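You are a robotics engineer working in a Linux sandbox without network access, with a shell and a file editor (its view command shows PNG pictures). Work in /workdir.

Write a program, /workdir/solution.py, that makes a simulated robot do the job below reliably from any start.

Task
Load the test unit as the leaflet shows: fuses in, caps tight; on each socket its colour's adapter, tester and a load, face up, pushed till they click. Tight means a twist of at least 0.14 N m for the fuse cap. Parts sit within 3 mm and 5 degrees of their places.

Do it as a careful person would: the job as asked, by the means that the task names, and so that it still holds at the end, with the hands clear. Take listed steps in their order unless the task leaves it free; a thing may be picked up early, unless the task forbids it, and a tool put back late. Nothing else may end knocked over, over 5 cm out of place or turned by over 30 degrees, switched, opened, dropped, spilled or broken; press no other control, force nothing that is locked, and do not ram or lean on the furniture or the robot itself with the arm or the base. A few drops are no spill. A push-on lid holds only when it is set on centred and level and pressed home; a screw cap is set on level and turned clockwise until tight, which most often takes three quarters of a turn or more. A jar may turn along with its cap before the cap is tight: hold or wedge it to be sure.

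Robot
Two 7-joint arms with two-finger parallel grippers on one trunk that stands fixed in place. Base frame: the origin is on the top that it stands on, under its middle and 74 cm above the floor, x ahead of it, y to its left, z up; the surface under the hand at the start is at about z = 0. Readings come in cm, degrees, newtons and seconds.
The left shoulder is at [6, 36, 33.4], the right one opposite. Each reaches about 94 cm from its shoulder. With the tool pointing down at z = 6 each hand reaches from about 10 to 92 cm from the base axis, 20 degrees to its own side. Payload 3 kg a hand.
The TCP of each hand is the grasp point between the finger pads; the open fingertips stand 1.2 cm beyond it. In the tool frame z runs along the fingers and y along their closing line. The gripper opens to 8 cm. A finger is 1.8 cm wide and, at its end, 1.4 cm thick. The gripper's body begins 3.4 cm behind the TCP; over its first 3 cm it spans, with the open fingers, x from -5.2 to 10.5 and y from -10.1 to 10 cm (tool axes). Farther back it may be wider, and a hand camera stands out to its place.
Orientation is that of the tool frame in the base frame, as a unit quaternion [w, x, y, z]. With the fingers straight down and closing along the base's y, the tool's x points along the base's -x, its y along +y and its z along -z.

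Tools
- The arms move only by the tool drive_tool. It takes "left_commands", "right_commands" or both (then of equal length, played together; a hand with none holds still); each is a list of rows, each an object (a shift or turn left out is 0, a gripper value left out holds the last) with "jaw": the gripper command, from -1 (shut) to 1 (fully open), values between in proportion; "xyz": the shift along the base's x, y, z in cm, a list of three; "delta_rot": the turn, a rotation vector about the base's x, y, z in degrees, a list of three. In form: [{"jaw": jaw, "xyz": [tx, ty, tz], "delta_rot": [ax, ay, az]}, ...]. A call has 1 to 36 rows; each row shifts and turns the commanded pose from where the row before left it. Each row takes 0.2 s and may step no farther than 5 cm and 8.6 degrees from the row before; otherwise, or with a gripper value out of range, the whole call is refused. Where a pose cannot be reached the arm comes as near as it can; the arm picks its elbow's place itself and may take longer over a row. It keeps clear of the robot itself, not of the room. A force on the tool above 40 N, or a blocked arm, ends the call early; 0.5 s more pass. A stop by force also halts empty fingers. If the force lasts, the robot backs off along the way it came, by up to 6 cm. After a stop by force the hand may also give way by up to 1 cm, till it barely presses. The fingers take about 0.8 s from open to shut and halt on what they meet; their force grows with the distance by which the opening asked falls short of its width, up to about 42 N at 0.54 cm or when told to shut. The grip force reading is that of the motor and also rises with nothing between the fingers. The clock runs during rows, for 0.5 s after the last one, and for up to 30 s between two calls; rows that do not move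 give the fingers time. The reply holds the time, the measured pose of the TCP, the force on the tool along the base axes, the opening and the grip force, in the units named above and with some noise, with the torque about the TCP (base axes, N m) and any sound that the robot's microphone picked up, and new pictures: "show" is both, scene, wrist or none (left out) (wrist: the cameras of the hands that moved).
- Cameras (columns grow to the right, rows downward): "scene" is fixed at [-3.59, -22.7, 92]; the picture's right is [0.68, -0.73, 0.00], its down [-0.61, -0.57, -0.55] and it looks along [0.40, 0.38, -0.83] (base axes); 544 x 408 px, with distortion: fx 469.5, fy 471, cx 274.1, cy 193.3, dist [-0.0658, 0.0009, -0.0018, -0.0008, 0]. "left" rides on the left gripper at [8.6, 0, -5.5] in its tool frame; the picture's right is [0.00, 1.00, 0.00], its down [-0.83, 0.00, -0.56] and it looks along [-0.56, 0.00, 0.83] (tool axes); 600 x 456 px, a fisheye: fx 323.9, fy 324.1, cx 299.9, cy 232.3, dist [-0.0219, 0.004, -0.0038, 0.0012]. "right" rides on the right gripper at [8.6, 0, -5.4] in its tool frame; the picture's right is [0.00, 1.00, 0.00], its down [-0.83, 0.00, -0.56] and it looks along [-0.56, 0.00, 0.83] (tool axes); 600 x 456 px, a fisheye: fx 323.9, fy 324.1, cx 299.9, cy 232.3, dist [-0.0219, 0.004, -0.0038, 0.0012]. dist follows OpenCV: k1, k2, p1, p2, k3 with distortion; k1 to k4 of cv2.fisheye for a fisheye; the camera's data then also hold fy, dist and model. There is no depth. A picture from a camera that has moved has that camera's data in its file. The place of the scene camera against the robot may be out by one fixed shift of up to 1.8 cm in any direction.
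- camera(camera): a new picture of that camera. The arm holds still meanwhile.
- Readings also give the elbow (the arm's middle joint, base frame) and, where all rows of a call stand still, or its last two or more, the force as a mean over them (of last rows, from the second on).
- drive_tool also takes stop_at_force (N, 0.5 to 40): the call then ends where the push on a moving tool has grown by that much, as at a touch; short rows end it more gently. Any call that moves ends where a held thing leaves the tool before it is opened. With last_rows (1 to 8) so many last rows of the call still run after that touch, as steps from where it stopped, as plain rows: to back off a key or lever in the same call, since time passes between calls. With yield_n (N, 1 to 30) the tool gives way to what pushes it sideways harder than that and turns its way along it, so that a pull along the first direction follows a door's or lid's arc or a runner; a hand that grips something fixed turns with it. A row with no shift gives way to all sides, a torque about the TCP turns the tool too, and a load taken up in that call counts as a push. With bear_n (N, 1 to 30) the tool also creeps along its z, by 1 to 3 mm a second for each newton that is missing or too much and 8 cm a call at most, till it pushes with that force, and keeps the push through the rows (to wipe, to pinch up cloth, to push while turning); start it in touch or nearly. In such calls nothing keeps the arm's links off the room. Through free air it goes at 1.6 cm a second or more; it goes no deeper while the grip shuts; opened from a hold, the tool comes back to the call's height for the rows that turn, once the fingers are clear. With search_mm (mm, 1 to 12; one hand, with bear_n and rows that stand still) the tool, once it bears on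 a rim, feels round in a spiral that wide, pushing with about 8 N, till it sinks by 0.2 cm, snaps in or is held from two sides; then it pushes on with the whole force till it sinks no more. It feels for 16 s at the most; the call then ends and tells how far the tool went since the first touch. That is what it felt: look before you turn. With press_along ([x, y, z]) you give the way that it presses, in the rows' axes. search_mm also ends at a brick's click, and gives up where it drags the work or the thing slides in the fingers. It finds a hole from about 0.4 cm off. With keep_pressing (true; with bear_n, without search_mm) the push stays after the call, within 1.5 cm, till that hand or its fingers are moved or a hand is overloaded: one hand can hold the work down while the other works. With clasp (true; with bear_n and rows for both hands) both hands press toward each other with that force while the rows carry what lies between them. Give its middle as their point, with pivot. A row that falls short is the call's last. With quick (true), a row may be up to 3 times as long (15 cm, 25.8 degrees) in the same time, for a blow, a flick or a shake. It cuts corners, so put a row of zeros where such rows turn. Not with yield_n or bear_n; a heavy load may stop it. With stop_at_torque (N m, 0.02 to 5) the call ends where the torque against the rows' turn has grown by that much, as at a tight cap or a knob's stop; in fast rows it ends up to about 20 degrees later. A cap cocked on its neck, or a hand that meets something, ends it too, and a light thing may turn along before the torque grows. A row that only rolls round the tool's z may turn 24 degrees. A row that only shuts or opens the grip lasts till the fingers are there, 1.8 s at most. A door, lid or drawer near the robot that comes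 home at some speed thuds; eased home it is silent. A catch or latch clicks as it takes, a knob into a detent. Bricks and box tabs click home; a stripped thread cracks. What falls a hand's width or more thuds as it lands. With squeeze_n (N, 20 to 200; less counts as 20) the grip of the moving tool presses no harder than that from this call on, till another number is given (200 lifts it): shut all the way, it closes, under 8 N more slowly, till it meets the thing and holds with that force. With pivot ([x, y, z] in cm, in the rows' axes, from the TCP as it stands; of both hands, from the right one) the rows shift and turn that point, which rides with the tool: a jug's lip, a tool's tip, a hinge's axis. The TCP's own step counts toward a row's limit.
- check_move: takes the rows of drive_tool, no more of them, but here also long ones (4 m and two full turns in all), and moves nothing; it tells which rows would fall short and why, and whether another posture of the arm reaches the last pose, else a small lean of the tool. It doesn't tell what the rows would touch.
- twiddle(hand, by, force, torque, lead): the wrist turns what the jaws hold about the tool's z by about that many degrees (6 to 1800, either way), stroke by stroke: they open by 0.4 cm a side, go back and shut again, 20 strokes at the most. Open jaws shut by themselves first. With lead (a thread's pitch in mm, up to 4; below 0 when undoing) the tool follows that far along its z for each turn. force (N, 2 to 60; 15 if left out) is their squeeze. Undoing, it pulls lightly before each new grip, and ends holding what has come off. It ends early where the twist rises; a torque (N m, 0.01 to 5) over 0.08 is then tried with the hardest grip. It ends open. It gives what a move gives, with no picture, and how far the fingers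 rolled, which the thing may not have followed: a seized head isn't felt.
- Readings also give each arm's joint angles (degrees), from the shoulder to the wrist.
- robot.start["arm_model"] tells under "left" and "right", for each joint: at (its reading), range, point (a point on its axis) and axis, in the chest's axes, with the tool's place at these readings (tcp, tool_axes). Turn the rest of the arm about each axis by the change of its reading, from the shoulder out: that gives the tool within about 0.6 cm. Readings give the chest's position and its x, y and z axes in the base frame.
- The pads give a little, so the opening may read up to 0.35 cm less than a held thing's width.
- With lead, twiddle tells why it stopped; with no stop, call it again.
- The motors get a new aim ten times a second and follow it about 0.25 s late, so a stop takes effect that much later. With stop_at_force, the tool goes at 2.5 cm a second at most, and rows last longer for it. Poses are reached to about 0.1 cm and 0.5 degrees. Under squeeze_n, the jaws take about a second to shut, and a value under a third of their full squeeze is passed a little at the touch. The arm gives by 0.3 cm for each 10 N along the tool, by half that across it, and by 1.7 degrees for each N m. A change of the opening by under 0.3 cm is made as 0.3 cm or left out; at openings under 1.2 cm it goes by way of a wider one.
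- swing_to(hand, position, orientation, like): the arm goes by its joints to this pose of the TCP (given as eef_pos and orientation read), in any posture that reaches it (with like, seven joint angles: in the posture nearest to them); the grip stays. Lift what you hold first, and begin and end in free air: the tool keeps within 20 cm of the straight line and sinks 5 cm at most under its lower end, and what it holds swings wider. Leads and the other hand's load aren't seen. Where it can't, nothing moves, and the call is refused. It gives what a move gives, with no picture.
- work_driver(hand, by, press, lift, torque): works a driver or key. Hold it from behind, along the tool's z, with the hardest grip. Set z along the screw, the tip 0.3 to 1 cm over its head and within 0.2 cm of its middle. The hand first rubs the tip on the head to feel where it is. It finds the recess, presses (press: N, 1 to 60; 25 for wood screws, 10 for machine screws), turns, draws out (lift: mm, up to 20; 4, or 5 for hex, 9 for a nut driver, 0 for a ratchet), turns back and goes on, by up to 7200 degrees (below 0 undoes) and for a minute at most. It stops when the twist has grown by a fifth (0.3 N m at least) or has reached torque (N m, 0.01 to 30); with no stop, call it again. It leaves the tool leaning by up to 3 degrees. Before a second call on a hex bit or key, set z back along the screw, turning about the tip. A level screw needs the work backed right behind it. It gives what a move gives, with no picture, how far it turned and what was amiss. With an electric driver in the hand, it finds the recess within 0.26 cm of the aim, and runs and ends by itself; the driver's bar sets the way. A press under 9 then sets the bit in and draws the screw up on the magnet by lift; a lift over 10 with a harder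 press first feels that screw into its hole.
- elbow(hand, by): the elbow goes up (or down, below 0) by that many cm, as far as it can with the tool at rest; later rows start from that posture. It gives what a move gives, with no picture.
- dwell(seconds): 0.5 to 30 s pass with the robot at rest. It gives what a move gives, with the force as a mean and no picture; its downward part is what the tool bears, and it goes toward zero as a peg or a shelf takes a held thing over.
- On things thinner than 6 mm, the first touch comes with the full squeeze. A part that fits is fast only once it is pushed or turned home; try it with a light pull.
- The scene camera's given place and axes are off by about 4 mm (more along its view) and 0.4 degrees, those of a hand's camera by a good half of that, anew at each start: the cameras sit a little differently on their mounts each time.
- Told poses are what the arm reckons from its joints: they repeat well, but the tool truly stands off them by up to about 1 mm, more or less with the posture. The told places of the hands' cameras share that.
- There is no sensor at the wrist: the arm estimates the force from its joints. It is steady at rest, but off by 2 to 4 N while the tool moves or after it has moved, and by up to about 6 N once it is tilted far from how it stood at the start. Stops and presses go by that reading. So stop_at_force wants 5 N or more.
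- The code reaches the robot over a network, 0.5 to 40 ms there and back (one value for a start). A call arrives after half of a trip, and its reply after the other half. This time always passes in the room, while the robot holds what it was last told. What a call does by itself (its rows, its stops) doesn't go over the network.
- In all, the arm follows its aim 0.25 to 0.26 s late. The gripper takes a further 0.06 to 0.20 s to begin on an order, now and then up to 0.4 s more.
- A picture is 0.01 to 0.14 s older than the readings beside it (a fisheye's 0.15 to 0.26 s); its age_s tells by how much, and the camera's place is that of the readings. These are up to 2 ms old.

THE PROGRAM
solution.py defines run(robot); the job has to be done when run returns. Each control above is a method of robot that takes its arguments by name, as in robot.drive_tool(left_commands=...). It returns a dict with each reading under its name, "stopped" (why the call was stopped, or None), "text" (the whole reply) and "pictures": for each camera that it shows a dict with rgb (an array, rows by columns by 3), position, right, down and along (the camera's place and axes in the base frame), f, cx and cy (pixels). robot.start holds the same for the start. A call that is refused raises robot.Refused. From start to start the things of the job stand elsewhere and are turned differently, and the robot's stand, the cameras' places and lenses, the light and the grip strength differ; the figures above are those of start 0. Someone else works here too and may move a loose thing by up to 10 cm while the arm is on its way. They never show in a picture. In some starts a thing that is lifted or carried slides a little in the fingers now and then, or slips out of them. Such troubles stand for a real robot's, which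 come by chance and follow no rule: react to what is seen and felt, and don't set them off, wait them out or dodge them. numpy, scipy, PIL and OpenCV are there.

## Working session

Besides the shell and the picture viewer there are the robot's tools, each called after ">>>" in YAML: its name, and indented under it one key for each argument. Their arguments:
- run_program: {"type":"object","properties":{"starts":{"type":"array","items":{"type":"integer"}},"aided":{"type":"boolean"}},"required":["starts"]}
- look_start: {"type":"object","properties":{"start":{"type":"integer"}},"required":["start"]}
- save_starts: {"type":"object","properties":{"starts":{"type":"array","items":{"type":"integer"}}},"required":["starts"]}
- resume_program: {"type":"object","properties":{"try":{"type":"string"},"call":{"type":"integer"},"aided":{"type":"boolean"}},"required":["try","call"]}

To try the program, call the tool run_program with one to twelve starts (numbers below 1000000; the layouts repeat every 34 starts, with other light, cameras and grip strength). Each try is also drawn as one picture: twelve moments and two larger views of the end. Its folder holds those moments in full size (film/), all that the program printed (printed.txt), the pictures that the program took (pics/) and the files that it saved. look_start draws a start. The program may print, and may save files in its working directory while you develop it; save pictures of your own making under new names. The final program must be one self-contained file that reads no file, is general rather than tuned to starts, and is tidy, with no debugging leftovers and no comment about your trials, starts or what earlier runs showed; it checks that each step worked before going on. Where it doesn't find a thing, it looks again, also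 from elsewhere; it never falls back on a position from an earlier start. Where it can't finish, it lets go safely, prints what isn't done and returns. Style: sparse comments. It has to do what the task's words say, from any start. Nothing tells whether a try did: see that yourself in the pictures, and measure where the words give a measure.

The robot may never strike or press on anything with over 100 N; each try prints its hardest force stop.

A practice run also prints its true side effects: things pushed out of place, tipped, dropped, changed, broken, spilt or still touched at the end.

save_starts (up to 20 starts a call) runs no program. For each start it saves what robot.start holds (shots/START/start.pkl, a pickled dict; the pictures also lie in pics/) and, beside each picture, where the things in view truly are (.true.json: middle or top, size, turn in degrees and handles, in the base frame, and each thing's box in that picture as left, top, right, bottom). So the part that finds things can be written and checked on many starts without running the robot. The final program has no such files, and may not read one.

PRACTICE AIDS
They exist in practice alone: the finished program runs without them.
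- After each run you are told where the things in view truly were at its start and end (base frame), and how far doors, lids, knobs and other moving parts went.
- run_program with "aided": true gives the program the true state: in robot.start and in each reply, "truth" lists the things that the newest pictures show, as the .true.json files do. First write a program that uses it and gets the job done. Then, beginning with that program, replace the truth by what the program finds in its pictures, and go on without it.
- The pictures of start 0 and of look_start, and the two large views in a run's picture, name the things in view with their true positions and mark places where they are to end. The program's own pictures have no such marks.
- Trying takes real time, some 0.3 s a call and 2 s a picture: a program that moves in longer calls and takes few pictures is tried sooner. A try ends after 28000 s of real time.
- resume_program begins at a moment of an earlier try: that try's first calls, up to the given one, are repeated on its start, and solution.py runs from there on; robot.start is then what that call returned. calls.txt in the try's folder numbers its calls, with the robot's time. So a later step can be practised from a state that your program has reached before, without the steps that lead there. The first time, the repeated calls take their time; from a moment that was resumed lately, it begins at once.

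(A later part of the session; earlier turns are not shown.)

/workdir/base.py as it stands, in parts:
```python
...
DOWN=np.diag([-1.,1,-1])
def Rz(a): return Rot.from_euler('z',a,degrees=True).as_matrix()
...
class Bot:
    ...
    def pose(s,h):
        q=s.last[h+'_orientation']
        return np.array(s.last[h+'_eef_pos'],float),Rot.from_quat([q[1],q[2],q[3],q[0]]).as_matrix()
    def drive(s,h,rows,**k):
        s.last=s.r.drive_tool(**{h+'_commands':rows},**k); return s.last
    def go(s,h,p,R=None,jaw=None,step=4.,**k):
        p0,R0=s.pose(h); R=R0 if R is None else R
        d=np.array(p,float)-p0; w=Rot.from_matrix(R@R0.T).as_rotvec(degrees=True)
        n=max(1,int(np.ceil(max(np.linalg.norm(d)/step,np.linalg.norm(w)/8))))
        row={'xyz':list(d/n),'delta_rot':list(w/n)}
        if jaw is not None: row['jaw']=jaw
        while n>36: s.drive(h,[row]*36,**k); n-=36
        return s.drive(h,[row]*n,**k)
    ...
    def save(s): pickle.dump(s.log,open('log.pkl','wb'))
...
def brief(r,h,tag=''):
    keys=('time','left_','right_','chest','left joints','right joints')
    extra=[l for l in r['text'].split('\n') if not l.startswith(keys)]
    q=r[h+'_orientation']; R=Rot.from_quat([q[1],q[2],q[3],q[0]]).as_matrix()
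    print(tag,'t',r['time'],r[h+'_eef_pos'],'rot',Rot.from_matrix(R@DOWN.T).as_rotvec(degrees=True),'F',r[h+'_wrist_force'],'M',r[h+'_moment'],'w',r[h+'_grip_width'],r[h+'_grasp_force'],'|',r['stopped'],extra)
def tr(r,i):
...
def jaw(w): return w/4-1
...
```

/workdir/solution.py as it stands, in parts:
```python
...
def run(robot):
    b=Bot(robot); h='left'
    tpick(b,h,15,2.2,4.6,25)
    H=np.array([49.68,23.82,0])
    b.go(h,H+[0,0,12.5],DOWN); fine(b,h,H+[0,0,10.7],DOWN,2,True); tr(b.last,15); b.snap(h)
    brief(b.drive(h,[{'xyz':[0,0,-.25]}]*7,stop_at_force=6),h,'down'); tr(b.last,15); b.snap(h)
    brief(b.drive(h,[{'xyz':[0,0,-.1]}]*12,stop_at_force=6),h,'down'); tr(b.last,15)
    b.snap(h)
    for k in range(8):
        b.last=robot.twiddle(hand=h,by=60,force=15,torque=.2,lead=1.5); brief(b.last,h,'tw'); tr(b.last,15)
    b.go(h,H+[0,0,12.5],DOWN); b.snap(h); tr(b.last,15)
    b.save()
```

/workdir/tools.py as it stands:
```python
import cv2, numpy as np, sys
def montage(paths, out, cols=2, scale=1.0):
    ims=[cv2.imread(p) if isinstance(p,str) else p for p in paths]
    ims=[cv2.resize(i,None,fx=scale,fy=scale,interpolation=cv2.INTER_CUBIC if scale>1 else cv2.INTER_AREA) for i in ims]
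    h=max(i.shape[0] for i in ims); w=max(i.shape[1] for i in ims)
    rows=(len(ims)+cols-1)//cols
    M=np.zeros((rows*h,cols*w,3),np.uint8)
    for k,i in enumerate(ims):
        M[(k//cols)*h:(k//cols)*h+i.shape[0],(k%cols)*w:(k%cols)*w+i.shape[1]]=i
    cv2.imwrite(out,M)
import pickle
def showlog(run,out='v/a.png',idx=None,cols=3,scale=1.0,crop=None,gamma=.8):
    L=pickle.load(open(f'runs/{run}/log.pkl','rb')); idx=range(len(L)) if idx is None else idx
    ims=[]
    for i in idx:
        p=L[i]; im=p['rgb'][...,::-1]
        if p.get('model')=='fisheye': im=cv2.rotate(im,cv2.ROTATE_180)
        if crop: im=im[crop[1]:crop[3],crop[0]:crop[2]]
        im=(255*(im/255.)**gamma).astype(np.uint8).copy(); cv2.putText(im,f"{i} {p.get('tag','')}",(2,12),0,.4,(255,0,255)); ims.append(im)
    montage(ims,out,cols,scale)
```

```bash
cd /workdir; cut -c1-520 runs/008_start0/printed.txt; python3 -c "
from tools import *
showlog('008_start0',cols=4,scale=1.3,crop=(120,20,480,320))"
```

```text
moved [38.9, 58.0, 1.4] [33.5, 65.1, 1.4]
at t 41.3 [33.58, 65.16, 4.02] rot [ 0.46  0.11 -0.34] F [0.7, -0.2, 2.9] M [0.21, -0.02, -0.08] w 4.56 0.1 | stopped in row 1 (left hand): the force on the tool changed by as much as was asked; the commanded pose now lies on the row's line, as far along as the tool got ["stopped in row 1 (left hand): the force on the tool changed by as much as was asked; the commanded pose now lies on the row's line, as far along as the tool got"]
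shut t 43.5 [33.48, 65.12, 4.08] rot [ 0.23  0.11 -0.11] F [-1.9, -1.1, 0.2] M [0.06, -0.17, 0.14] w 0.0 2.5 | None []
   truth fuse cap [33.5, 65.1, 1.4] 116.0 0
 t 45.4 [33.62, 65.19, 12.44] rot [-0.34 -0.23  0.  ] F [-1.1, 0.8, 0.9] M [-0.19, -0.1, -0.05] w 0.0 2.5 | None []
   truth fuse cap [33.5, 65.1, 1.4] 116.0 0
 fine t 50.6 [49.77, 23.74, 10.75] rot [ 0.34  0.23 -0.34] F [-1.6, 0.2, -0.1] M [-0.06, -0.17, -0.04] w 0.0 2.7 | None []
 fine t 51.4 [49.7, 23.85, 10.65] rot [-0.34  0.34  0.23] F [-1.2, -0.4, -0.2] M [0.03, -0.13, 0.0] w 0.0 2.0 | None []
   truth fuse cap [33.5, 65.1, 1.4] 116.0 0
down t 53.5 [49.69, 23.78, 9.26] rot [-0.34  0.34  0.23] F [-0.8, 0.0, -0.3] M [0.0, -0.19, 0.08] w 0.0 2.6 | stopped in row 7 (left hand): the force on the tool changed by as much as was asked; the commanded pose now lies on the row's line, as far along as the tool got ["stopped in row 7 (left hand): the force on the tool changed by as much as was asked; the commanded pose now lies on the row's line, as far along as the tool got"]
   truth fuse cap [33.5, 65.1, 1.4] 116.0 0
down t 54.8 [49.68, 23.8, 9.26] rot [-0.34  0.34  0.23] F [-0.5, 0.3, 0.2] M [-0.03, -0.14, 0.09] w 0.0 2.5 | stopped in row 4 (left hand): the force on the tool changed by as much as was asked; the commanded pose now lies on the row's line, as far along as the tool got ["stopped in row 4 (left hand): the force on the tool changed by as much as was asked; the commanded pose now lies on the row's line, as far along as the tool got"]
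   truth fuse cap [33.5, 65.1, 1.4] 116.0 0
tw t 56.9 [49.69, 23.8, 9.26] rot [-0.34  0.34  0.23] F [-0.5, 0.4, 0.0] M [-0.04, -0.14, 0.08] w 0.0 3.0 | the jaws are shut, and hold nothing ['fingers rolled: 0.0', 'strokes: 0', 'stopped: the jaws are shut, and hold nothing']
   truth fuse cap [33.5, 65.1, 1.4] 116.0 0
tw t 58.9 [49.68, 23.8, 9.26] rot [-0.34  0.34  0.23] F [-0.6, 0.3, 0.1] M [-0.02, -0.15, 0.08] w 0.0 2.4 | the jaws are shut, and hold nothing ['fingers rolled: 0.0', 'strokes: 0', 'stopped: the jaws are shut, and hold nothing']
   truth fuse cap [33.5, 65.1, 1.4] 116.0 0
tw t 60.9 [49.68, 23.8, 9.26] rot [-0.34  0.34  0.23] F [-0.6, 0.4, 0.0] M [-0.04, -0.15, 0.08] w 0.0 2.3 | the jaws are shut, and hold nothing ['fingers rolled: 0.0', 'strokes: 0', 'stopped: the jaws are shut, and hold nothing']
   truth fuse cap [33.5, 65.1, 1.4] 116.0 0
tw t 63.0 [49.68, 23.8, 9.26] rot [-0.34  0.34  0.23] F [-0.5, 0.5, 0.0] M [-0.04, -0.14, 0.09] w 0.0 2.7 | the jaws are shut, and hold nothing ['fingers rolled: 0.0', 'strokes: 0', 'stopped: the jaws are shut, and hold nothing']
   truth fuse cap [33.5, 65.1, 1.4] 116.0 0
tw t 65.0 [49.68, 23.8, 9.26] rot [-0.34  0.34  0.23] F [-0.5, 0.4, 0.0] M [-0.05, -0.14, 0.08] w 0.0 2.4 | the jaws are shut, and hold nothing ['fingers rolled: 0.0', 'strokes: 0', 'stopped: the jaws are shut, and hold nothing']
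   truth fuse cap [33.5, 65.1, 1.4] 116.0 0
tw t 67.0 [49.68, 23.8, 9.26] rot [-0.34  0.34  0.23] F [-0.5, 0.4, 0.0] M [-0.04, -0.15, 0.08] w 0.0 2.3 | the jaws are shut, and hold nothing ['fingers rolled: 0.0', 'strokes: 0', 'stopped: the jaws are shut, and hold nothing']
   truth fuse cap [33.5, 65.1, 1.4] 116.0 0
tw t 69.0 [49.68, 23.8, 9.26] rot [-0.34  0.34  0.23] F [-0.6, 0.4, 0.0] M [-0.05, -0.14, 0.07] w 0.0 2.9 | the jaws are shut, and hold nothing ['fingers rolled: 0.0', 'strokes: 0', 'stopped: the jaws are shut, and hold nothing']
   truth fuse cap [33.5, 65.1, 1.4] 116.0 0
tw t 71.1 [49.68, 23.8, 9.26] rot [-0.34  0.34  0.23] F [-0.6, 0.3, -0.1] M [-0.04, -0.15, 0.08] w 0.0 2.2 | the jaws are shut, and hold nothing ['fingers rolled: 0.0', 'strokes: 0', 'stopped: the jaws are shut, and hold nothing']
   truth fuse cap [33.5, 65.1, 1.4] 116.0 0
   truth fuse cap [33.5, 65.1, 1.4] 116.0 0
```

View /workdir/v/a.png

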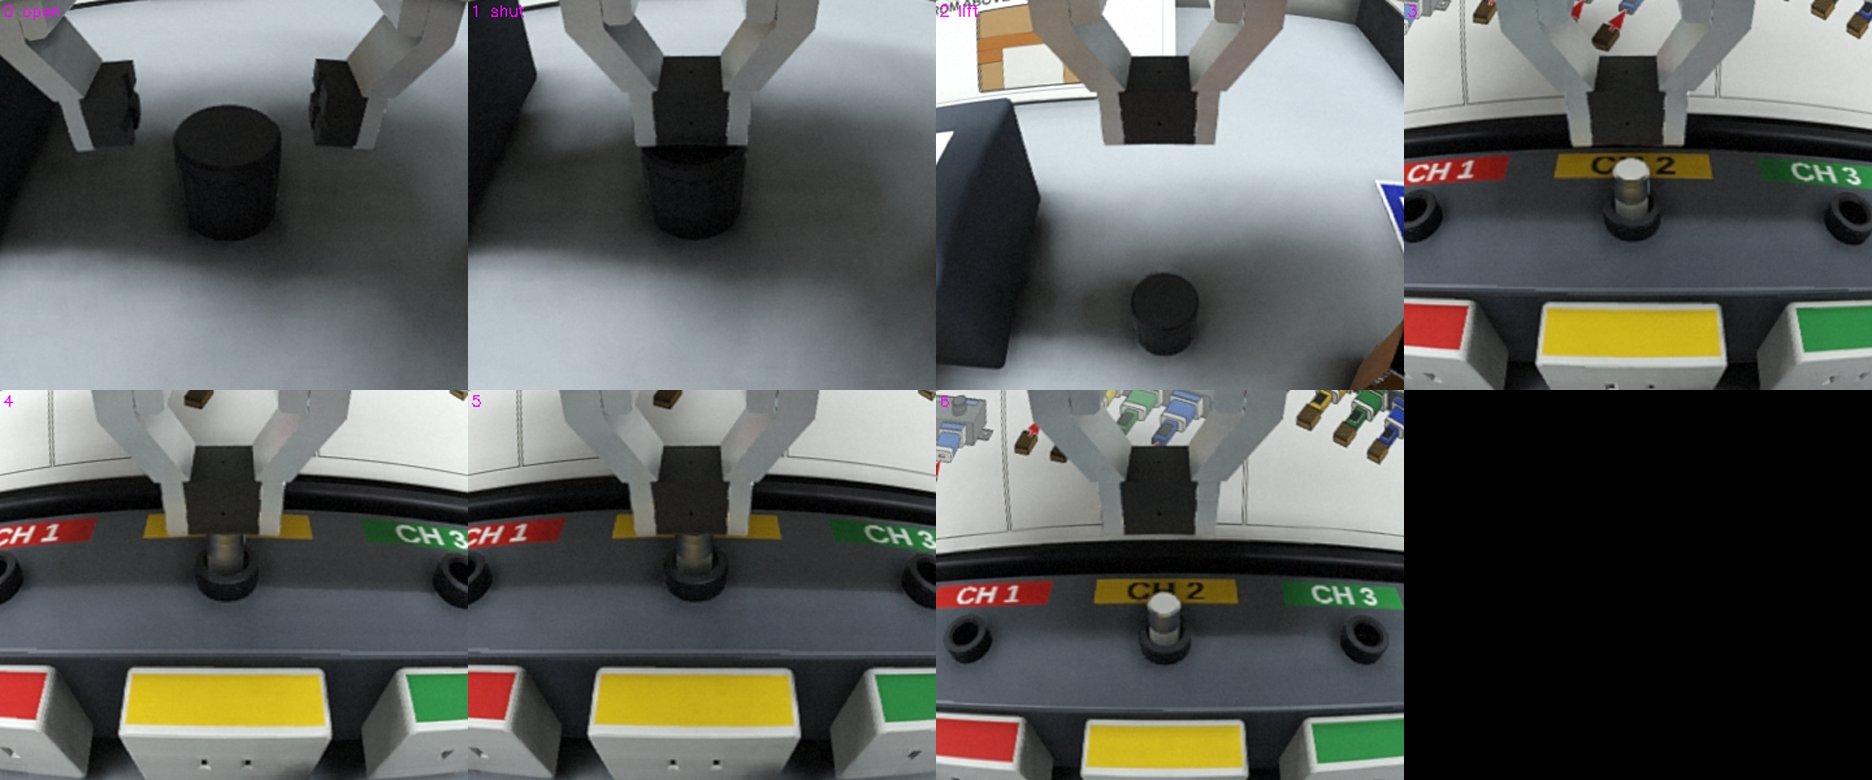

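```bash
cd /workdir; sed -i 's/tpick(b,h,15,2.2,4.6,25)/tpick(b,h,11,2.5,4.6,25)/; s/,15)/,11)/g' solution.py; sed -i "s/extra=\[l for l in r\['text'\].split('\\\\n') if not l.startswith(keys)\]/extra=[l[:160] for l in r['text'].split('\\\\n') if not l.startswith(keys+('stopped in','stops so'))]/; s/'|',r\['stopped'\],extra/'|',(r['stopped'] or '')[:100],extra/" base.py; grep -n extra base.py; cat solution.py
```

```text
37:    extra=[l[:160] for l in r['text'].split('\n') if not l.startswith(keys+('stopped in','stops so'))]
39:    print(tag,'t',r['time'],r[h+'_eef_pos'],'rot',Rot.from_matrix(R@DOWN.T).as_rotvec(degrees=True),'F',r[h+'_wrist_force'],'M',r[h+'_moment'],'w',r[h+'_grip_width'],r[h+'_grasp_force'],'|',(r['stopped'] or '')[:100],extra)
import sys,os; sys.path.insert(0,'/workdir')
from base import *
def run(robot):
    b=Bot(robot); h='left'
    tpick(b,h,11,2.5,4.6,25)
    H=np.array([49.68,23.82,0])
    b.go(h,H+[0,0,12.5],DOWN); fine(b,h,H+[0,0,10.7],DOWN,2,True); tr(b.last,11); b.snap(h)
    brief(b.drive(h,[{'xyz':[0,0,-.25]}]*7,stop_at_force=6),h,'down'); tr(b.last,11); b.snap(h)
    brief(b.drive(h,[{'xyz':[0,0,-.1]}]*12,stop_at_force=6),h,'down'); tr(b.last,11)
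    b.snap(h)
    for k in range(8):
        b.last=robot.twiddle(hand=h,by=60,force=15,torque=.2,lead=1.5); brief(b.last,h,'tw'); tr(b.last,11)
    b.go(h,H+[0,0,12.5],DOWN); b.snap(h); tr(b.last,11)
    b.save()
```

>>> resume_program:
  try: "006_start0"
  call: 38
  aided: true

```text
start 0: the program ran to its end; ended at 162 s after 32 calls; force stops 0; side effects: none; picture: runs/009_start0/film.png
truly, at the start (base frame, cm): cartridge fuse middle [43.7, 33.0, 1.9], turned 73.0 degrees; cartridge fuse middle [39.8, 3.7, 1.9], turned 166.0 degrees; cartridge fuse middle [36.3, 21.1, 1.9], turned -79.0 degrees; cartridge fuse middle [14.0, -1.0, 1.9], turned -179.0 degrees; power adapter middle [38.0, 39.8, 1.6], turned -85.0 degrees; usb tester middle [23.4, -12.2, 0.8], turned -78.0 degrees; load resistor middle [32.0, 10.0, 1.0], turned -114.0 degrees; fuse cap middle [18.2, 20.8, 1.4], turned -49.0 degrees; power adapter middle [28.6, 40.0, 1.6], turned -94.0 degrees; usb tester middle [22.1, 1.3, 0.8], turned -91.0 degrees; load resistor middle [37.0, -9.4, 1.0], turned -114.0 degrees; fuse cap middle [43.2, 20.6, 1.4], turned -102.0 degrees; power adapter middle [38.4, 47.0, 1.6], turned -87.0 degrees; usb tester middle [37.1, -2.0, 0.8], turned -93.0 degrees; load resistor middle [39.8, 11.8, 1.0], turned -117.0 degrees; fuse cap middle [38.9, 58.0, 1.4], turned 112.0 degrees
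truly, at the end (base frame, cm): cartridge fuse middle [43.7, 33.0, 1.9], turned 73.0 degrees; cartridge fuse middle [39.8, 3.7, 1.9], turned 166.0 degrees; cartridge fuse middle [14.0, -1.0, 1.9], turned -179.0 degrees; power adapter middle [38.0, 39.8, 1.6], turned -85.0 degrees; usb tester middle [23.4, -12.2, 0.8], turned -78.0 degrees; load resistor middle [32.0, 10.0, 1.0], turned -114.0 degrees; fuse cap middle [18.2, 20.8, 1.4], turned -49.0 degrees; power adapter middle [28.6, 40.0, 1.6], turned -94.0 degrees; usb tester middle [22.1, 1.3, 0.8], turned -91.0 degrees; load resistor middle [37.0, -9.4, 1.0], turned -114.0 degrees; fuse cap middle [49.7, 23.8, 7.6], turned 38.0 degrees; power adapter middle [38.4, 47.0, 1.6], turned -87.0 degrees; usb tester middle [37.1, -2.0, 0.8], turned -93.0 degrees; load resistor middle [39.8, 11.8, 1.0], turned -117.0 degrees; fuse cap middle [38.9, 58.0, 1.4], turned 112.0 degrees; power adapter middle [29.3, 46.8, 1.6], turned -94.0 degrees
 []
   truth fuse cap [49.8, 23.9, 7.9] -97.0 0
down t 49.2 [49.71, 23.72, 8.72] rot [ 0.11  0.23 -0.46] F [-3.6, -3.1, 1.2] M [0.09, -0.08, 0.21] w 2.71 23.8 | stopped in row 5 (left hand): the force on the tool changed by as much as was asked; the commanded p []
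   truth fuse cap [49.7, 23.8, 7.7] -99.0 0
tw t 63.4 [49.72, 23.73, 8.64] rot [  0.23  -0.23 -31.43] F [-1.3, 0.4, -0.4] M [-0.16, -0.18, 0.05] w 4.2 0.0 |  ['fingers rolled: 60.0', 'strokes: 2']
   truth fuse cap [49.7, 23.8, 7.7] -172.0 0
tw t 78.1 [49.71, 23.73, 8.6] rot [  0.36  -0.36 -62.77] F [-0.3, 0.0, -0.2] M [-0.07, -0.12, 0.05] w 4.22 0.1 |  ['fingers rolled: 60.0', 'strokes: 2']
   truth fuse cap [49.7, 23.8, 7.6] 126.0 0
tw t 90.8 [49.7, 23.69, 8.58] rot [  0.74  -1.6  -73.99] F [-0.8, -0.8, 1.6] M [0.01, -0.15, -0.04] w 4.2 0.0 | the twist at the wrist rose to the torque asked for ['fingers rolled: 2.0', 'strokes: 2', 'stopped: the twist at the wrist rose to the torque asked for']
   truth fuse cap [49.7, 23.8, 7.6] 116.0 0
tw t 103.5 [49.71, 23.68, 8.57] rot [  0.12  -2.22 -76.25] F [-1.3, -0.2, 0.8] M [0.0, -0.25, -0.03] w 4.2 0.2 | the twist at the wrist rose to the torque asked for ['fingers rolled: 2.0', 'strokes: 2', 'stopped: the twist at the wrist rose to the torque asked for']
   truth fuse cap [49.7, 23.8, 7.6] 115.0 0
tw t 116.4 [49.69, 23.71, 8.56] rot [  0.25  -2.78 -86.58] F [-0.8, 0.6, 0.8] M [-0.08, -0.05, 0.15] w 4.22 0.0 | the twist at the wrist rose to the torque asked for ['fingers rolled: 2.0', 'strokes: 2', 'stopped: the twist at the wrist rose to the torque asked for']
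   truth fuse cap [49.7, 23.8, 7.6] 103.0 0
tw t 128.8 [49.68, 23.78, 8.55] rot [  0.13  -3.18 -89.98] F [-1.2, -0.2, 0.7] M [0.14, -0.14, 0.05] w 4.22 0.0 | the twist at the wrist rose to the torque asked for ['fingers rolled: 2.0', 'strokes: 2', 'stopped: the twist at the wrist rose to the torque asked for']
   truth fuse cap [49.7, 23.8, 7.6] 99.0 0
tw t 141.4 [49.68, 23.83, 8.54] rot [ -0.    -3.71 -92.16] F [-0.5, 0.1, 0.4] M [-0.1, 0.07, 0.1] w 4.22 0.1 | the twist at the wrist rose to the torque asked for ['fingers rolled: 1.0', 'strokes: 2', 'stopped: the twist at the wrist rose to the torque asked for']
   truth fuse cap [49.7, 23.8, 7.6] 97.0 0
tw t 157.6 [49.78, 23.83, 8.62] rot [   1.72   -4.38 -151.67] F [-1.8, -0.4, 0.5] M [-0.06, -0.25, 0.02] w 4.25 0.1 |  ['fingers rolled: 60.0', 'strokes: 3']
   truth fuse cap [49.7, 23.8, 7.6] 38.0 0
   truth fuse cap [49.7, 23.8, 7.6] 38.0 0
```

```bash
cd /workdir; cut -c1-520 runs/009_start0/printed.txt; python3 -c "
from tools import *
showlog('009_start0',cols=4,scale=1.3,crop=(120,20,480,320))"
```

```text
moved [43.2, 20.6, 1.4] [34.3, 21.7, 1.4]
at t 40.1 [34.24, 21.8, 2.44] rot [ 0.11 -0.23  0.  ] F [-1.5, 0.4, 0.9] M [-0.02, -0.18, -0.04] w 4.56 0.1 |  []
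shut t 41.6 [34.27, 21.84, 2.43] rot [ 0.11 -0.34  0.11] F [-1.2, 0.4, 0.6] M [-0.04, -0.16, -0.09] w 2.71 24.9 |  []
   truth fuse cap [34.3, 21.8, 1.4] -97.0 0
 t 42.8 [34.28, 21.64, 12.53] rot [0.11 0.23 0.11] F [-1.5, -0.6, -1.0] M [-0.02, -0.18, -0.16] w 2.71 24.9 |  []
   truth fuse cap [34.3, 21.7, 11.5] -97.0 0
 fine t 45.0 [49.55, 23.77, 10.75] rot [-0.23 -0.23  0.11] F [-2.2, -0.5, 0.2] M [-0.01, -0.14, 0.01] w 2.71 24.4 |  []
 fine t 45.8 [49.74, 23.82, 10.65] rot [ 0.    0.23 -0.46] F [-1.6, -0.6, 0.0] M [-0.07, -0.08, -0.02] w 2.71 24.7 |  []
   truth fuse cap [49.8, 23.9, 9.6] -97.0 0
down t 47.7 [49.76, 23.83, 8.98] rot [ 0.    0.23 -0.46] F [-1.3, -0.5, 1.1] M [0.05, -0.04, 0.17] w 2.71 24.8 |  []
   truth fuse cap [49.8, 23.9, 7.9] -97.0 0
down t 49.2 [49.71, 23.72, 8.72] rot [ 0.11  0.23 -0.46] F [-3.6, -3.1, 1.2] M [0.09, -0.08, 0.21] w 2.71 23.8 | stopped in row 5 (left hand): the force on the tool changed by as much as was asked; the commanded p []
   truth fuse cap [49.7, 23.8, 7.7] -99.0 0
tw t 63.4 [49.72, 23.73, 8.64] rot [  0.23  -0.23 -31.43] F [-1.3, 0.4, -0.4] M [-0.16, -0.18, 0.05] w 4.2 0.0 |  ['fingers rolled: 60.0', 'strokes: 2']
   truth fuse cap [49.7, 23.8, 7.7] -172.0 0
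tw t 78.1 [49.71, 23.73, 8.6] rot [  0.36  -0.36 -62.77] F [-0.3, 0.0, -0.2] M [-0.07, -0.12, 0.05] w 4.22 0.1 |  ['fingers rolled: 60.0', 'strokes: 2']
   truth fuse cap [49.7, 23.8, 7.6] 126.0 0
tw t 90.8 [49.7, 23.69, 8.58] rot [  0.74  -1.6  -73.99] F [-0.8, -0.8, 1.6] M [0.01, -0.15, -0.04] w 4.2 0.0 | the twist at the wrist rose to the torque asked for ['fingers rolled: 2.0', 'strokes: 2', 'stopped: the twist at the wrist rose to the torque asked for']
   truth fuse cap [49.7, 23.8, 7.6] 116.0 0
tw t 103.5 [49.71, 23.68, 8.57] rot [  0.12  -2.22 -76.25] F [-1.3, -0.2, 0.8] M [0.0, -0.25, -0.03] w 4.2 0.2 | the twist at the wrist rose to the torque asked for ['fingers rolled: 2.0', 'strokes: 2', 'stopped: the twist at the wrist rose to the torque asked for']
   truth fuse cap [49.7, 23.8, 7.6] 115.0 0
tw t 116.4 [49.69, 23.71, 8.56] rot [  0.25  -2.78 -86.58] F [-0.8, 0.6, 0.8] M [-0.08, -0.05, 0.15] w 4.22 0.0 | the twist at the wrist rose to the torque asked for ['fingers rolled: 2.0', 'strokes: 2', 'stopped: the twist at the wrist rose to the torque asked for']
   truth fuse cap [49.7, 23.8, 7.6] 103.0 0
tw t 128.8 [49.68, 23.78, 8.55] rot [  0.13  -3.18 -89.98] F [-1.2, -0.2, 0.7] M [0.14, -0.14, 0.05] w 4.22 0.0 | the twist at the wrist rose to the torque asked for ['fingers rolled: 2.0', 'strokes: 2', 'stopped: the twist at the wrist rose to the torque asked for']
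   truth fuse cap [49.7, 23.8, 7.6] 99.0 0
tw t 141.4 [49.68, 23.83, 8.54] rot [ -0.    -3.71 -92.16] F [-0.5, 0.1, 0.4] M [-0.1, 0.07, 0.1] w 4.22 0.1 | the twist at the wrist rose to the torque asked for ['fingers rolled: 1.0', 'strokes: 2', 'stopped: the twist at the wrist rose to the torque asked for']
   truth fuse cap [49.7, 23.8, 7.6] 97.0 0
tw t 157.6 [49.78, 23.83, 8.62] rot [   1.72   -4.38 -151.67] F [-1.8, -0.4, 0.5] M [-0.06, -0.25, 0.02] w 4.25 0.1 |  ['fingers rolled: 60.0', 'strokes: 3']
   truth fuse cap [49.7, 23.8, 7.6] 38.0 0
   truth fuse cap [49.7, 23.8, 7.6] 38.0 0
```

View /workdir/v/a.png

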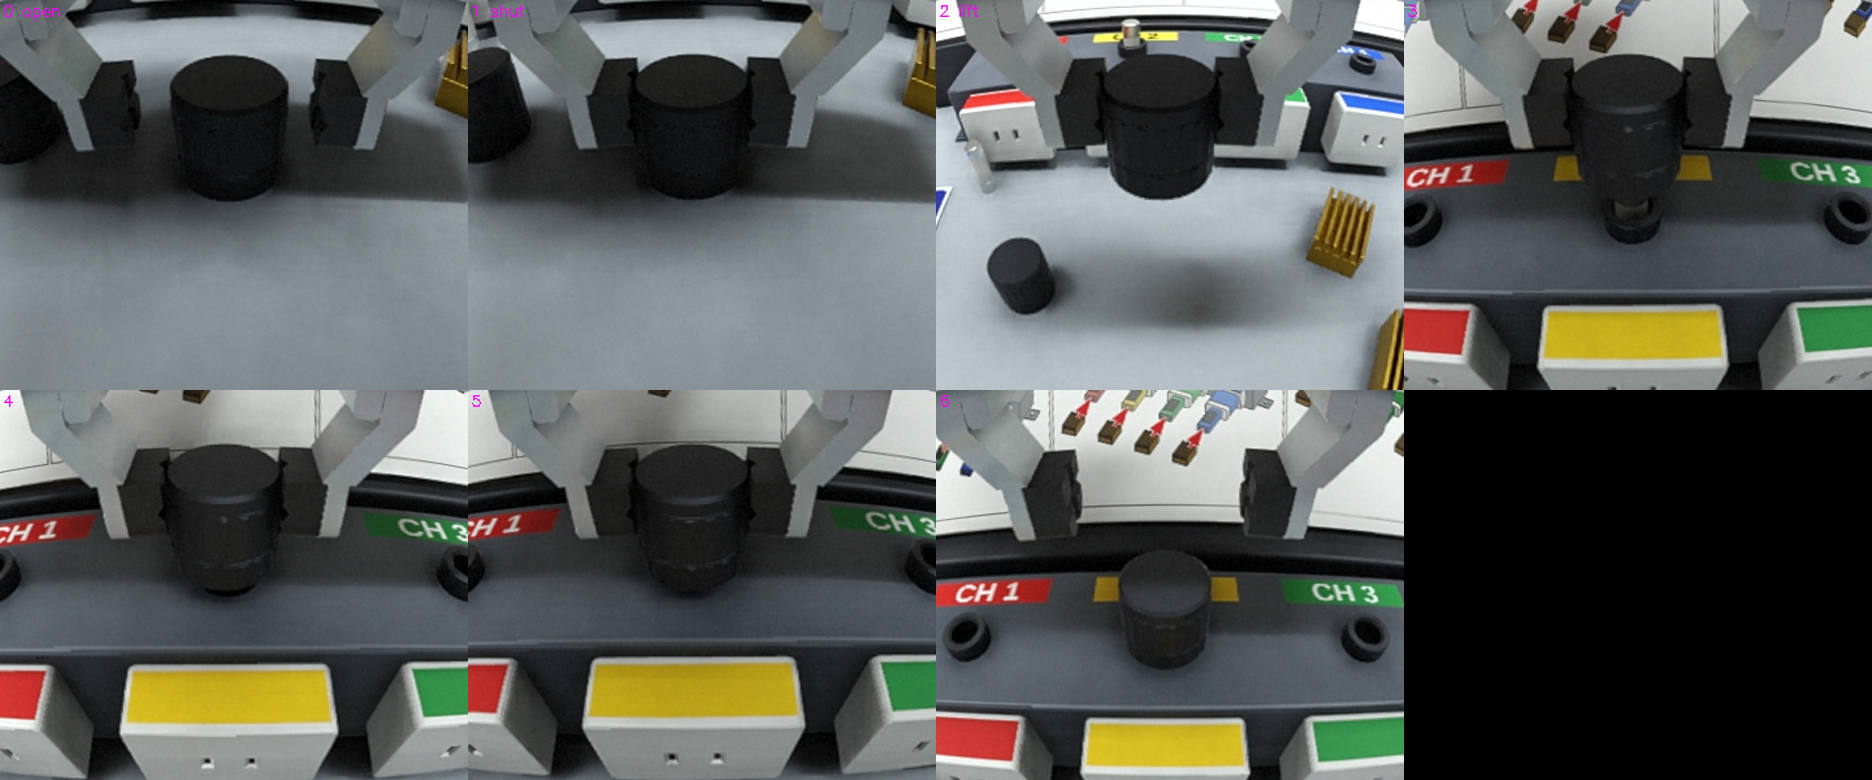

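```bash
cd /workdir; sed -n '36,64p' runs/009_start0/calls.txt | tr '\n' ';'; cat > solution.py <<'E'
import sys,os; sys.path.insert(0,'/workdir')
from base import *
def run(robot):
    b=Bot(robot); h='left'; i=11
    def trc(r):
        for t in r['truth']:
            if t['name']=='fuse cap' and t['centre'][2]>5: print('    cap',t['centre'],t['yaw'],t['tilt'])
    b.drive(h,[{'jaw':jaw(3.8)}])
    brief(b.drive(h,[{'delta_rot':[0,0,12]}]*3),h,'free back')
    for tq in (.05,.1,.15):
        brief(b.drive(h,[{'delta_rot':[0,0,-6]}]*12,stop_at_torque=tq),h,'free fwd %.2f'%tq)
        p,R=b.pose(h); brief(b.go(h,p,Rz(36)@DOWN),h,'free back')
    for k in range(7):
        brief(b.drive(h,[{'jaw':-1}],squeeze_n=25),h,'shut')
        for j in range(3):
            r=b.drive(h,[{'delta_rot':[0,0,-4]}]*6,stop_at_torque=.2); brief(r,h,'turn'); trc(r)
            if r['stopped']: break
        if r['stopped']: break
        b.drive(h,[{'jaw':jaw(3.8)}])
        p,R=b.pose(h); brief(b.go(h,p,Rz(36)@DOWN),h,'free back')
    for k in range(24):
        r=b.drive(h,[{'delta_rot':[0,0,-1]},{},{}]); brief(r,h,'more'); trc(r)
    b.save()
E
```

```text
36 28.2 s camera;37 29.6 s drive_tool;38 30.3 s drive_tool;39 31.0 s drive_tool;40 31.9 s drive_tool;41 32.9 s drive_tool;42 34.0 s drive_tool;43 34.9 s drive_tool;44 36.1 s drive_tool;45 37.0 s drive_tool;46 38.1 s drive_tool;47 40.1 s drive_tool;48 40.1 s camera;49 41.6 s drive_tool;50 41.7 s camera;51 42.8 s drive_tool;52 42.8 s camera;53 44.3 s drive_tool;54 45.0 s drive_tool;55 45.8 s drive_tool;56 45.8 s camera;57 47.7 s drive_tool;58 47.8 s camera;59 49.2 s drive_tool;60 49.2 s camera;61 63.4 s twiddle;62 78.1 s twiddle;63 90.8 s twiddle;64 103.5 s twiddle;
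```

>>> resume_program:
  try: "009_start0"
  call: 59
  aided: true

```text
start 0: the program ran to its end; ended at 98 s after 34 calls; force stops 0; side effects: rack cap1 is still touched; picture: runs/010_start0/film.png
truly, at the start (base frame, cm): cartridge fuse middle [43.7, 33.0, 1.9], turned 73.0 degrees; cartridge fuse middle [39.8, 3.7, 1.9], turned 166.0 degrees; cartridge fuse middle [36.3, 21.1, 1.9], turned -79.0 degrees; cartridge fuse middle [14.0, -1.0, 1.9], turned -179.0 degrees; power adapter middle [38.0, 39.8, 1.6], turned -85.0 degrees; usb tester middle [23.4, -12.2, 0.8], turned -78.0 degrees; load resistor middle [32.0, 10.0, 1.0], turned -114.0 degrees; fuse cap middle [18.2, 20.8, 1.4], turned -49.0 degrees; power adapter middle [28.6, 40.0, 1.6], turned -94.0 degrees; usb tester middle [22.1, 1.3, 0.8], turned -91.0 degrees; load resistor middle [37.0, -9.4, 1.0], turned -114.0 degrees; fuse cap middle [43.2, 20.6, 1.4], turned -102.0 degrees; power adapter middle [38.4, 47.0, 1.6], turned -87.0 degrees; usb tester middle [37.1, -2.0, 0.8], turned -93.0 degrees; load resistor middle [39.8, 11.8, 1.0], turned -117.0 degrees; fuse cap middle [38.9, 58.0, 1.4], turned 112.0 degrees
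truly, at the end (base frame, cm): cartridge fuse middle [43.7, 33.0, 1.9], turned 73.0 degrees; cartridge fuse middle [39.8, 3.7, 1.9], turned 166.0 degrees; cartridge fuse middle [49.7, 23.8, 6.1], turned -79.0 degrees; cartridge fuse middle [14.0, -1.0, 1.9], turned -179.0 degrees; power adapter middle [38.0, 39.8, 1.6], turned -85.0 degrees; usb tester middle [23.4, -12.2, 0.8], turned -78.0 degrees; load resistor middle [32.0, 10.0, 1.0], turned -114.0 degrees; fuse cap middle [18.2, 20.8, 1.4], turned -49.0 degrees; power adapter middle [28.6, 40.0, 1.6], turned -94.0 degrees; usb tester middle [22.1, 1.3, 0.8], turned -91.0 degrees; load resistor middle [37.0, -9.4, 1.0], turned -114.0 degrees; fuse cap middle [49.7, 23.8, 7.7], turned -133.0 degrees; power adapter middle [38.4, 47.0, 1.6], turned -87.0 degrees; usb tester middle [37.1, -2.0, 0.8], turned -93.0 degrees; load resistor middle [39.8, 11.8, 1.0], turned -117.0 degrees; fuse cap middle [38.9, 58.0, 1.4], turned 112.0 degrees
    0.   17.38] F [-1.1, -0.3, 0.7] M [-0.01, -0.13, 0.08] w 2.69 22.8 |  []
    cap [49.7, 23.8, 7.7] -117.0 0
more t 80.9 [49.78, 23.77, 8.72] rot [ 0.    0.   16.44] F [-0.9, -0.6, 1.0] M [0.0, -0.13, 0.09] w 2.69 22.3 |  []
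    cap [49.7, 23.8, 7.7] -118.0 0
more t 82.0 [49.78, 23.76, 8.72] rot [ 0.    0.   15.17] F [-0.5, -1.0, 0.8] M [0.06, -0.05, 0.12] w 2.69 22.5 |  []
    cap [49.7, 23.8, 7.7] -120.0 0
more t 83.2 [49.78, 23.76, 8.72] rot [ 0.    0.   14.36] F [-0.3, -1.2, 0.8] M [0.08, -0.03, 0.13] w 2.69 22.1 |  []
    cap [49.7, 23.8, 7.7] -121.0 0
more t 84.3 [49.78, 23.76, 8.72] rot [ 0.    0.   13.44] F [0.1, -1.6, 1.1] M [0.13, -0.01, 0.15] w 2.69 22.4 |  []
    cap [49.7, 23.8, 7.7] -122.0 0
more t 85.4 [49.78, 23.76, 8.72] rot [ 0.   0.  12.4] F [0.1, -1.4, 0.5] M [0.1, 0.04, 0.1] w 2.69 22.2 |  []
    cap [49.7, 23.8, 7.7] -123.0 0
more t 86.5 [49.78, 23.76, 8.72] rot [ 0.    0.   11.36] F [0.0, -0.8, 0.6] M [0.06, 0.04, 0.14] w 2.69 22.6 |  []
    cap [49.7, 23.8, 7.7] -123.0 0
more t 87.7 [49.78, 23.76, 8.72] rot [ 0.    0.   10.44] F [-0.3, -0.2, 0.4] M [-0.02, 0.0, 0.13] w 2.69 22.5 |  []
    cap [49.7, 23.8, 7.7] -125.0 0
more t 88.8 [49.78, 23.75, 8.72] rot [0.   0.   9.52] F [0.0, -0.4, 0.9] M [0.02, 0.01, 0.09] w 2.69 22.9 |  []
    cap [49.7, 23.8, 7.7] -125.0 0
more t 89.9 [49.78, 23.75, 8.72] rot [0.   0.   8.49] F [-0.7, -0.4, 1.2] M [0.05, -0.08, 0.03] w 2.69 22.6 |  []
    cap [49.7, 23.8, 7.7] -126.0 0
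more t 91.0 [49.78, 23.75, 8.72] rot [0.   0.   7.22] F [-1.0, -1.0, 0.9] M [0.1, -0.13, 0.0] w 2.69 22.6 |  []
    cap [49.7, 23.8, 7.7] -128.0 0
more t 92.2 [49.78, 23.75, 8.72] rot [0.   0.   6.42] F [-0.7, -1.0, 1.4] M [0.05, -0.08, 0.02] w 2.69 22.7 |  []
    cap [49.7, 23.8, 7.7] -129.0 0
more t 93.3 [49.78, 23.75, 8.72] rot [0.   0.   5.39] F [-0.6, -0.9, 1.5] M [0.06, -0.13, 0.06] w 2.69 22.5 |  []
    cap [49.7, 23.8, 7.7] -130.0 0
more t 94.4 [49.78, 23.75, 8.72] rot [0.   0.   4.36] F [-1.2, -1.0, 1.2] M [0.06, -0.16, 0.08] w 2.69 22.5 |  []
    cap [49.7, 23.8, 7.7] -131.0 0
more t 95.6 [49.78, 23.75, 8.72] rot [0.   0.   3.55] F [-1.3, -0.7, 1.4] M [-0.01, -0.19, 0.05] w 2.69 22.3 |  []
    cap [49.7, 23.8, 7.7] -131.0 0
more t 96.7 [49.78, 23.74, 8.72] rot [0.   0.   2.52] F [-1.2, -1.1, 1.2] M [0.1, -0.22, 0.01] w 2.69 22.6 |  []
    cap [49.7, 23.8, 7.7] -132.0 0
more t 97.8 [49.78, 23.74, 8.72] rot [0.   0.   1.49] F [-0.9, -0.6, 1.3] M [0.1, -0.12, 0.03] w 2.69 22.5 |  []
    cap [49.7, 23.8, 7.7] -133.0 0
```

```bash
cd /workdir; python3 - <<'E'
t=open('runs/010_start0/printed.txt').read().replace('\n    cap',' cap')
print('\n'.join(l[:260] for l in t.split('\n')))
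E
```

```text
free back t 51.3 [49.78, 23.85, 8.7] rot [ 0.    0.23 36.  ] F [-1.2, -1.2, -0.2] M [0.14, -0.15, 0.07] w 3.82 0.1 |  []
free fwd 0.05 t 54.2 [49.78, 23.8, 8.74] rot [  0.23   0.12 -36.36] F [-1.2, -1.5, -0.2] M [0.04, -0.05, 0.03] w 3.82 0.1 |  []
free back t 56.7 [49.74, 23.8, 8.73] rot [ 0.   -0.23 36.36] F [-0.3, -0.1, -0.1] M [-0.14, 0.02, 0.08] w 3.82 0.1 |  []
free fwd 0.10 t 59.7 [49.74, 23.81, 8.75] rot [  0.    -0.23 -35.89] F [-0.2, 0.0, 1.7] M [-0.03, -0.16, -0.03] w 3.82 0.0 |  []
free back t 62.0 [49.73, 23.84, 8.82] rot [-0.35  0.   36.22] F [-0.7, -0.5, -0.1] M [-0.11, -0.12, 0.03] w 3.82 0.1 |  []
free fwd 0.15 t 65.3 [49.75, 23.8, 8.82] rot [ -0.12   0.12 -36.  ] F [0.1, 0.2, 0.5] M [-0.06, 0.11, 0.06] w 3.82 0.0 |  []
free back t 67.8 [49.76, 23.81, 8.74] rot [-0.35  0.12 36.36] F [-0.8, -0.9, -1.0] M [0.01, -0.09, -0.06] w 3.82 0.0 |  []
shut t 69.2 [49.78, 23.78, 8.75] rot [-0.12  0.12 35.75] F [1.6, -3.5, -0.6] M [0.02, -0.1, -0.1] w 2.69 22.8 |  []
turn t 70.8 [49.79, 23.76, 8.74] rot [-0.12  0.   25.18] F [-0.7, -1.2, 1.7] M [0.09, -0.14, 0.08] w 2.69 22.6 | stopped in row 4 (left hand): the torque grew by the amount asked; the commanded pose is now the mea [] cap [49.7, 23.8, 7.7] -110.0 0
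more t 71.9 [49.79, 23.76, 8.74] rot [-0.12  0.   24.37] F [-1.4, -1.1, 1.7] M [0.12, -0.18, 0.06] w 2.69 22.7 |  [] cap [49.7, 23.8, 7.7] -111.0 0
more t 73.0 [49.79, 23.76, 8.74] rot [-0.12  0.   23.43] F [-1.0, -1.1, 1.4] M [0.07, -0.21, 0.07] w 2.69 22.6 |  [] cap [49.7, 23.8, 7.7] -111.0 0
more t 74.2 [49.77, 23.77, 8.72] rot [-0.12  0.   22.37] F [-0.8, -0.7, 1.2] M [0.07, -0.3, 0.1] w 2.69 22.9 |  [] cap [49.7, 23.8, 7.7] -112.0 0
more t 75.3 [49.77, 23.77, 8.72] rot [-0.12  0.   21.56] F [-1.0, -0.3, 0.7] M [-0.02, -0.32, 0.12] w 2.69 22.1 |  [] cap [49.7, 23.8, 7.7] -113.0 0
more t 76.4 [49.77, 23.77, 8.72] rot [ 0.    0.   20.51] F [-1.1, 0.2, 0.7] M [-0.08, -0.31, 0.05] w 2.69 22.3 |  [] cap [49.7, 23.8, 7.7] -114.0 0
more t 77.5 [49.77, 23.77, 8.72] rot [ 0.    0.   19.45] F [-1.2, 0.0, 0.4] M [-0.04, -0.29, 0.09] w 2.69 22.5 |  [] cap [49.7, 23.8, 7.7] -115.0 0
more t 78.7 [49.77, 23.77, 8.72] rot [ 0.    0.   18.19] F [-1.2, -0.2, 0.1] M [0.02, -0.18, 0.08] w 2.69 22.7 |  [] cap [49.7, 23.8, 7.7] -117.0 0
more t 79.8 [49.77, 23.77, 8.72] rot [ 0.    0.   17.38] F [-1.1, -0.3, 0.7] M [-0.01, -0.13, 0.08] w 2.69 22.8 |  [] cap [49.7, 23.8, 7.7] -117.0 0
more t 80.9 [49.78, 23.77, 8.72] rot [ 0.    0.   16.44] F [-0.9, -0.6, 1.0] M [0.0, -0.13, 0.09] w 2.69 22.3 |  [] cap [49.7, 23.8, 7.7] -118.0 0
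more t 82.0 [49.78, 23.76, 8.72] rot [ 0.    0.   15.17] F [-0.5, -1.0, 0.8] M [0.06, -0.05, 0.12] w 2.69 22.5 |  [] cap [49.7, 23.8, 7.7] -120.0 0
more t 83.2 [49.78, 23.76, 8.72] rot [ 0.    0.   14.36] F [-0.3, -1.2, 0.8] M [0.08, -0.03, 0.13] w 2.69 22.1 |  [] cap [49.7, 23.8, 7.7] -121.0 0
more t 84.3 [49.78, 23.76, 8.72] rot [ 0.    0.   13.44] F [0.1, -1.6, 1.1] M [0.13, -0.01, 0.15] w 2.69 22.4 |  [] cap [49.7, 23.8, 7.7] -122.0 0
more t 85.4 [49.78, 23.76, 8.72] rot [ 0.   0.  12.4] F [0.1, -1.4, 0.5] M [0.1, 0.04, 0.1] w 2.69 22.2 |  [] cap [49.7, 23.8, 7.7] -123.0 0
more t 86.5 [49.78, 23.76, 8.72] rot [ 0.    0.   11.36] F [0.0, -0.8, 0.6] M [0.06, 0.04, 0.14] w 2.69 22.6 |  [] cap [49.7, 23.8, 7.7] -123.0 0
more t 87.7 [49.78, 23.76, 8.72] rot [ 0.    0.   10.44] F [-0.3, -0.2, 0.4] M [-0.02, 0.0, 0.13] w 2.69 22.5 |  [] cap [49.7, 23.8, 7.7] -125.0 0
more t 88.8 [49.78, 23.75, 8.72] rot [0.   0.   9.52] F [0.0, -0.4, 0.9] M [0.02, 0.01, 0.09] w 2.69 22.9 |  [] cap [49.7, 23.8, 7.7] -125.0 0
more t 89.9 [49.78, 23.75, 8.72] rot [0.   0.   8.49] F [-0.7, -0.4, 1.2] M [0.05, -0.08, 0.03] w 2.69 22.6 |  [] cap [49.7, 23.8, 7.7] -126.0 0
more t 91.0 [49.78, 23.75, 8.72] rot [0.   0.   7.22] F [-1.0, -1.0, 0.9] M [0.1, -0.13, 0.0] w 2.69 22.6 |  [] cap [49.7, 23.8, 7.7] -128.0 0
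more t 92.2 [49.78, 23.75, 8.72] rot [0.   0.   6.42] F [-0.7, -1.0, 1.4] M [0.05, -0.08, 0.02] w 2.69 22.7 |  [] cap [49.7, 23.8, 7.7] -129.0 0
more t 93.3 [49.78, 23.75, 8.72] rot [0.   0.   5.39] F [-0.6, -0.9, 1.5] M [0.06, -0.13, 0.06] w 2.69 22.5 |  [] cap [49.7, 23.8, 7.7] -130.0 0
more t 94.4 [49.78, 23.75, 8.72] rot [0.   0.   4.36] F [-1.2, -1.0, 1.2] M [0.06, -0.16, 0.08] w 2.69 22.5 |  [] cap [49.7, 23.8, 7.7] -131.0 0
more t 95.6 [49.78, 23.75, 8.72] rot [0.   0.   3.55] F [-1.3, -0.7, 1.4] M [-0.01, -0.19, 0.05] w 2.69 22.3 |  [] cap [49.7, 23.8, 7.7] -131.0 0
more t 96.7 [49.78, 23.74, 8.72] rot [0.   0.   2.52] F [-1.2, -1.1, 1.2] M [0.1, -0.22, 0.01] w 2.69 22.6 |  [] cap [49.7, 23.8, 7.7] -132.0 0
more t 97.8 [49.78, 23.74, 8.72] rot [0.   0.   1.49] F [-0.9, -0.6, 1.3] M [0.1, -0.12, 0.03] w 2.69 22.5 |  [] cap [49.7, 23.8, 7.7] -133.0 0
```

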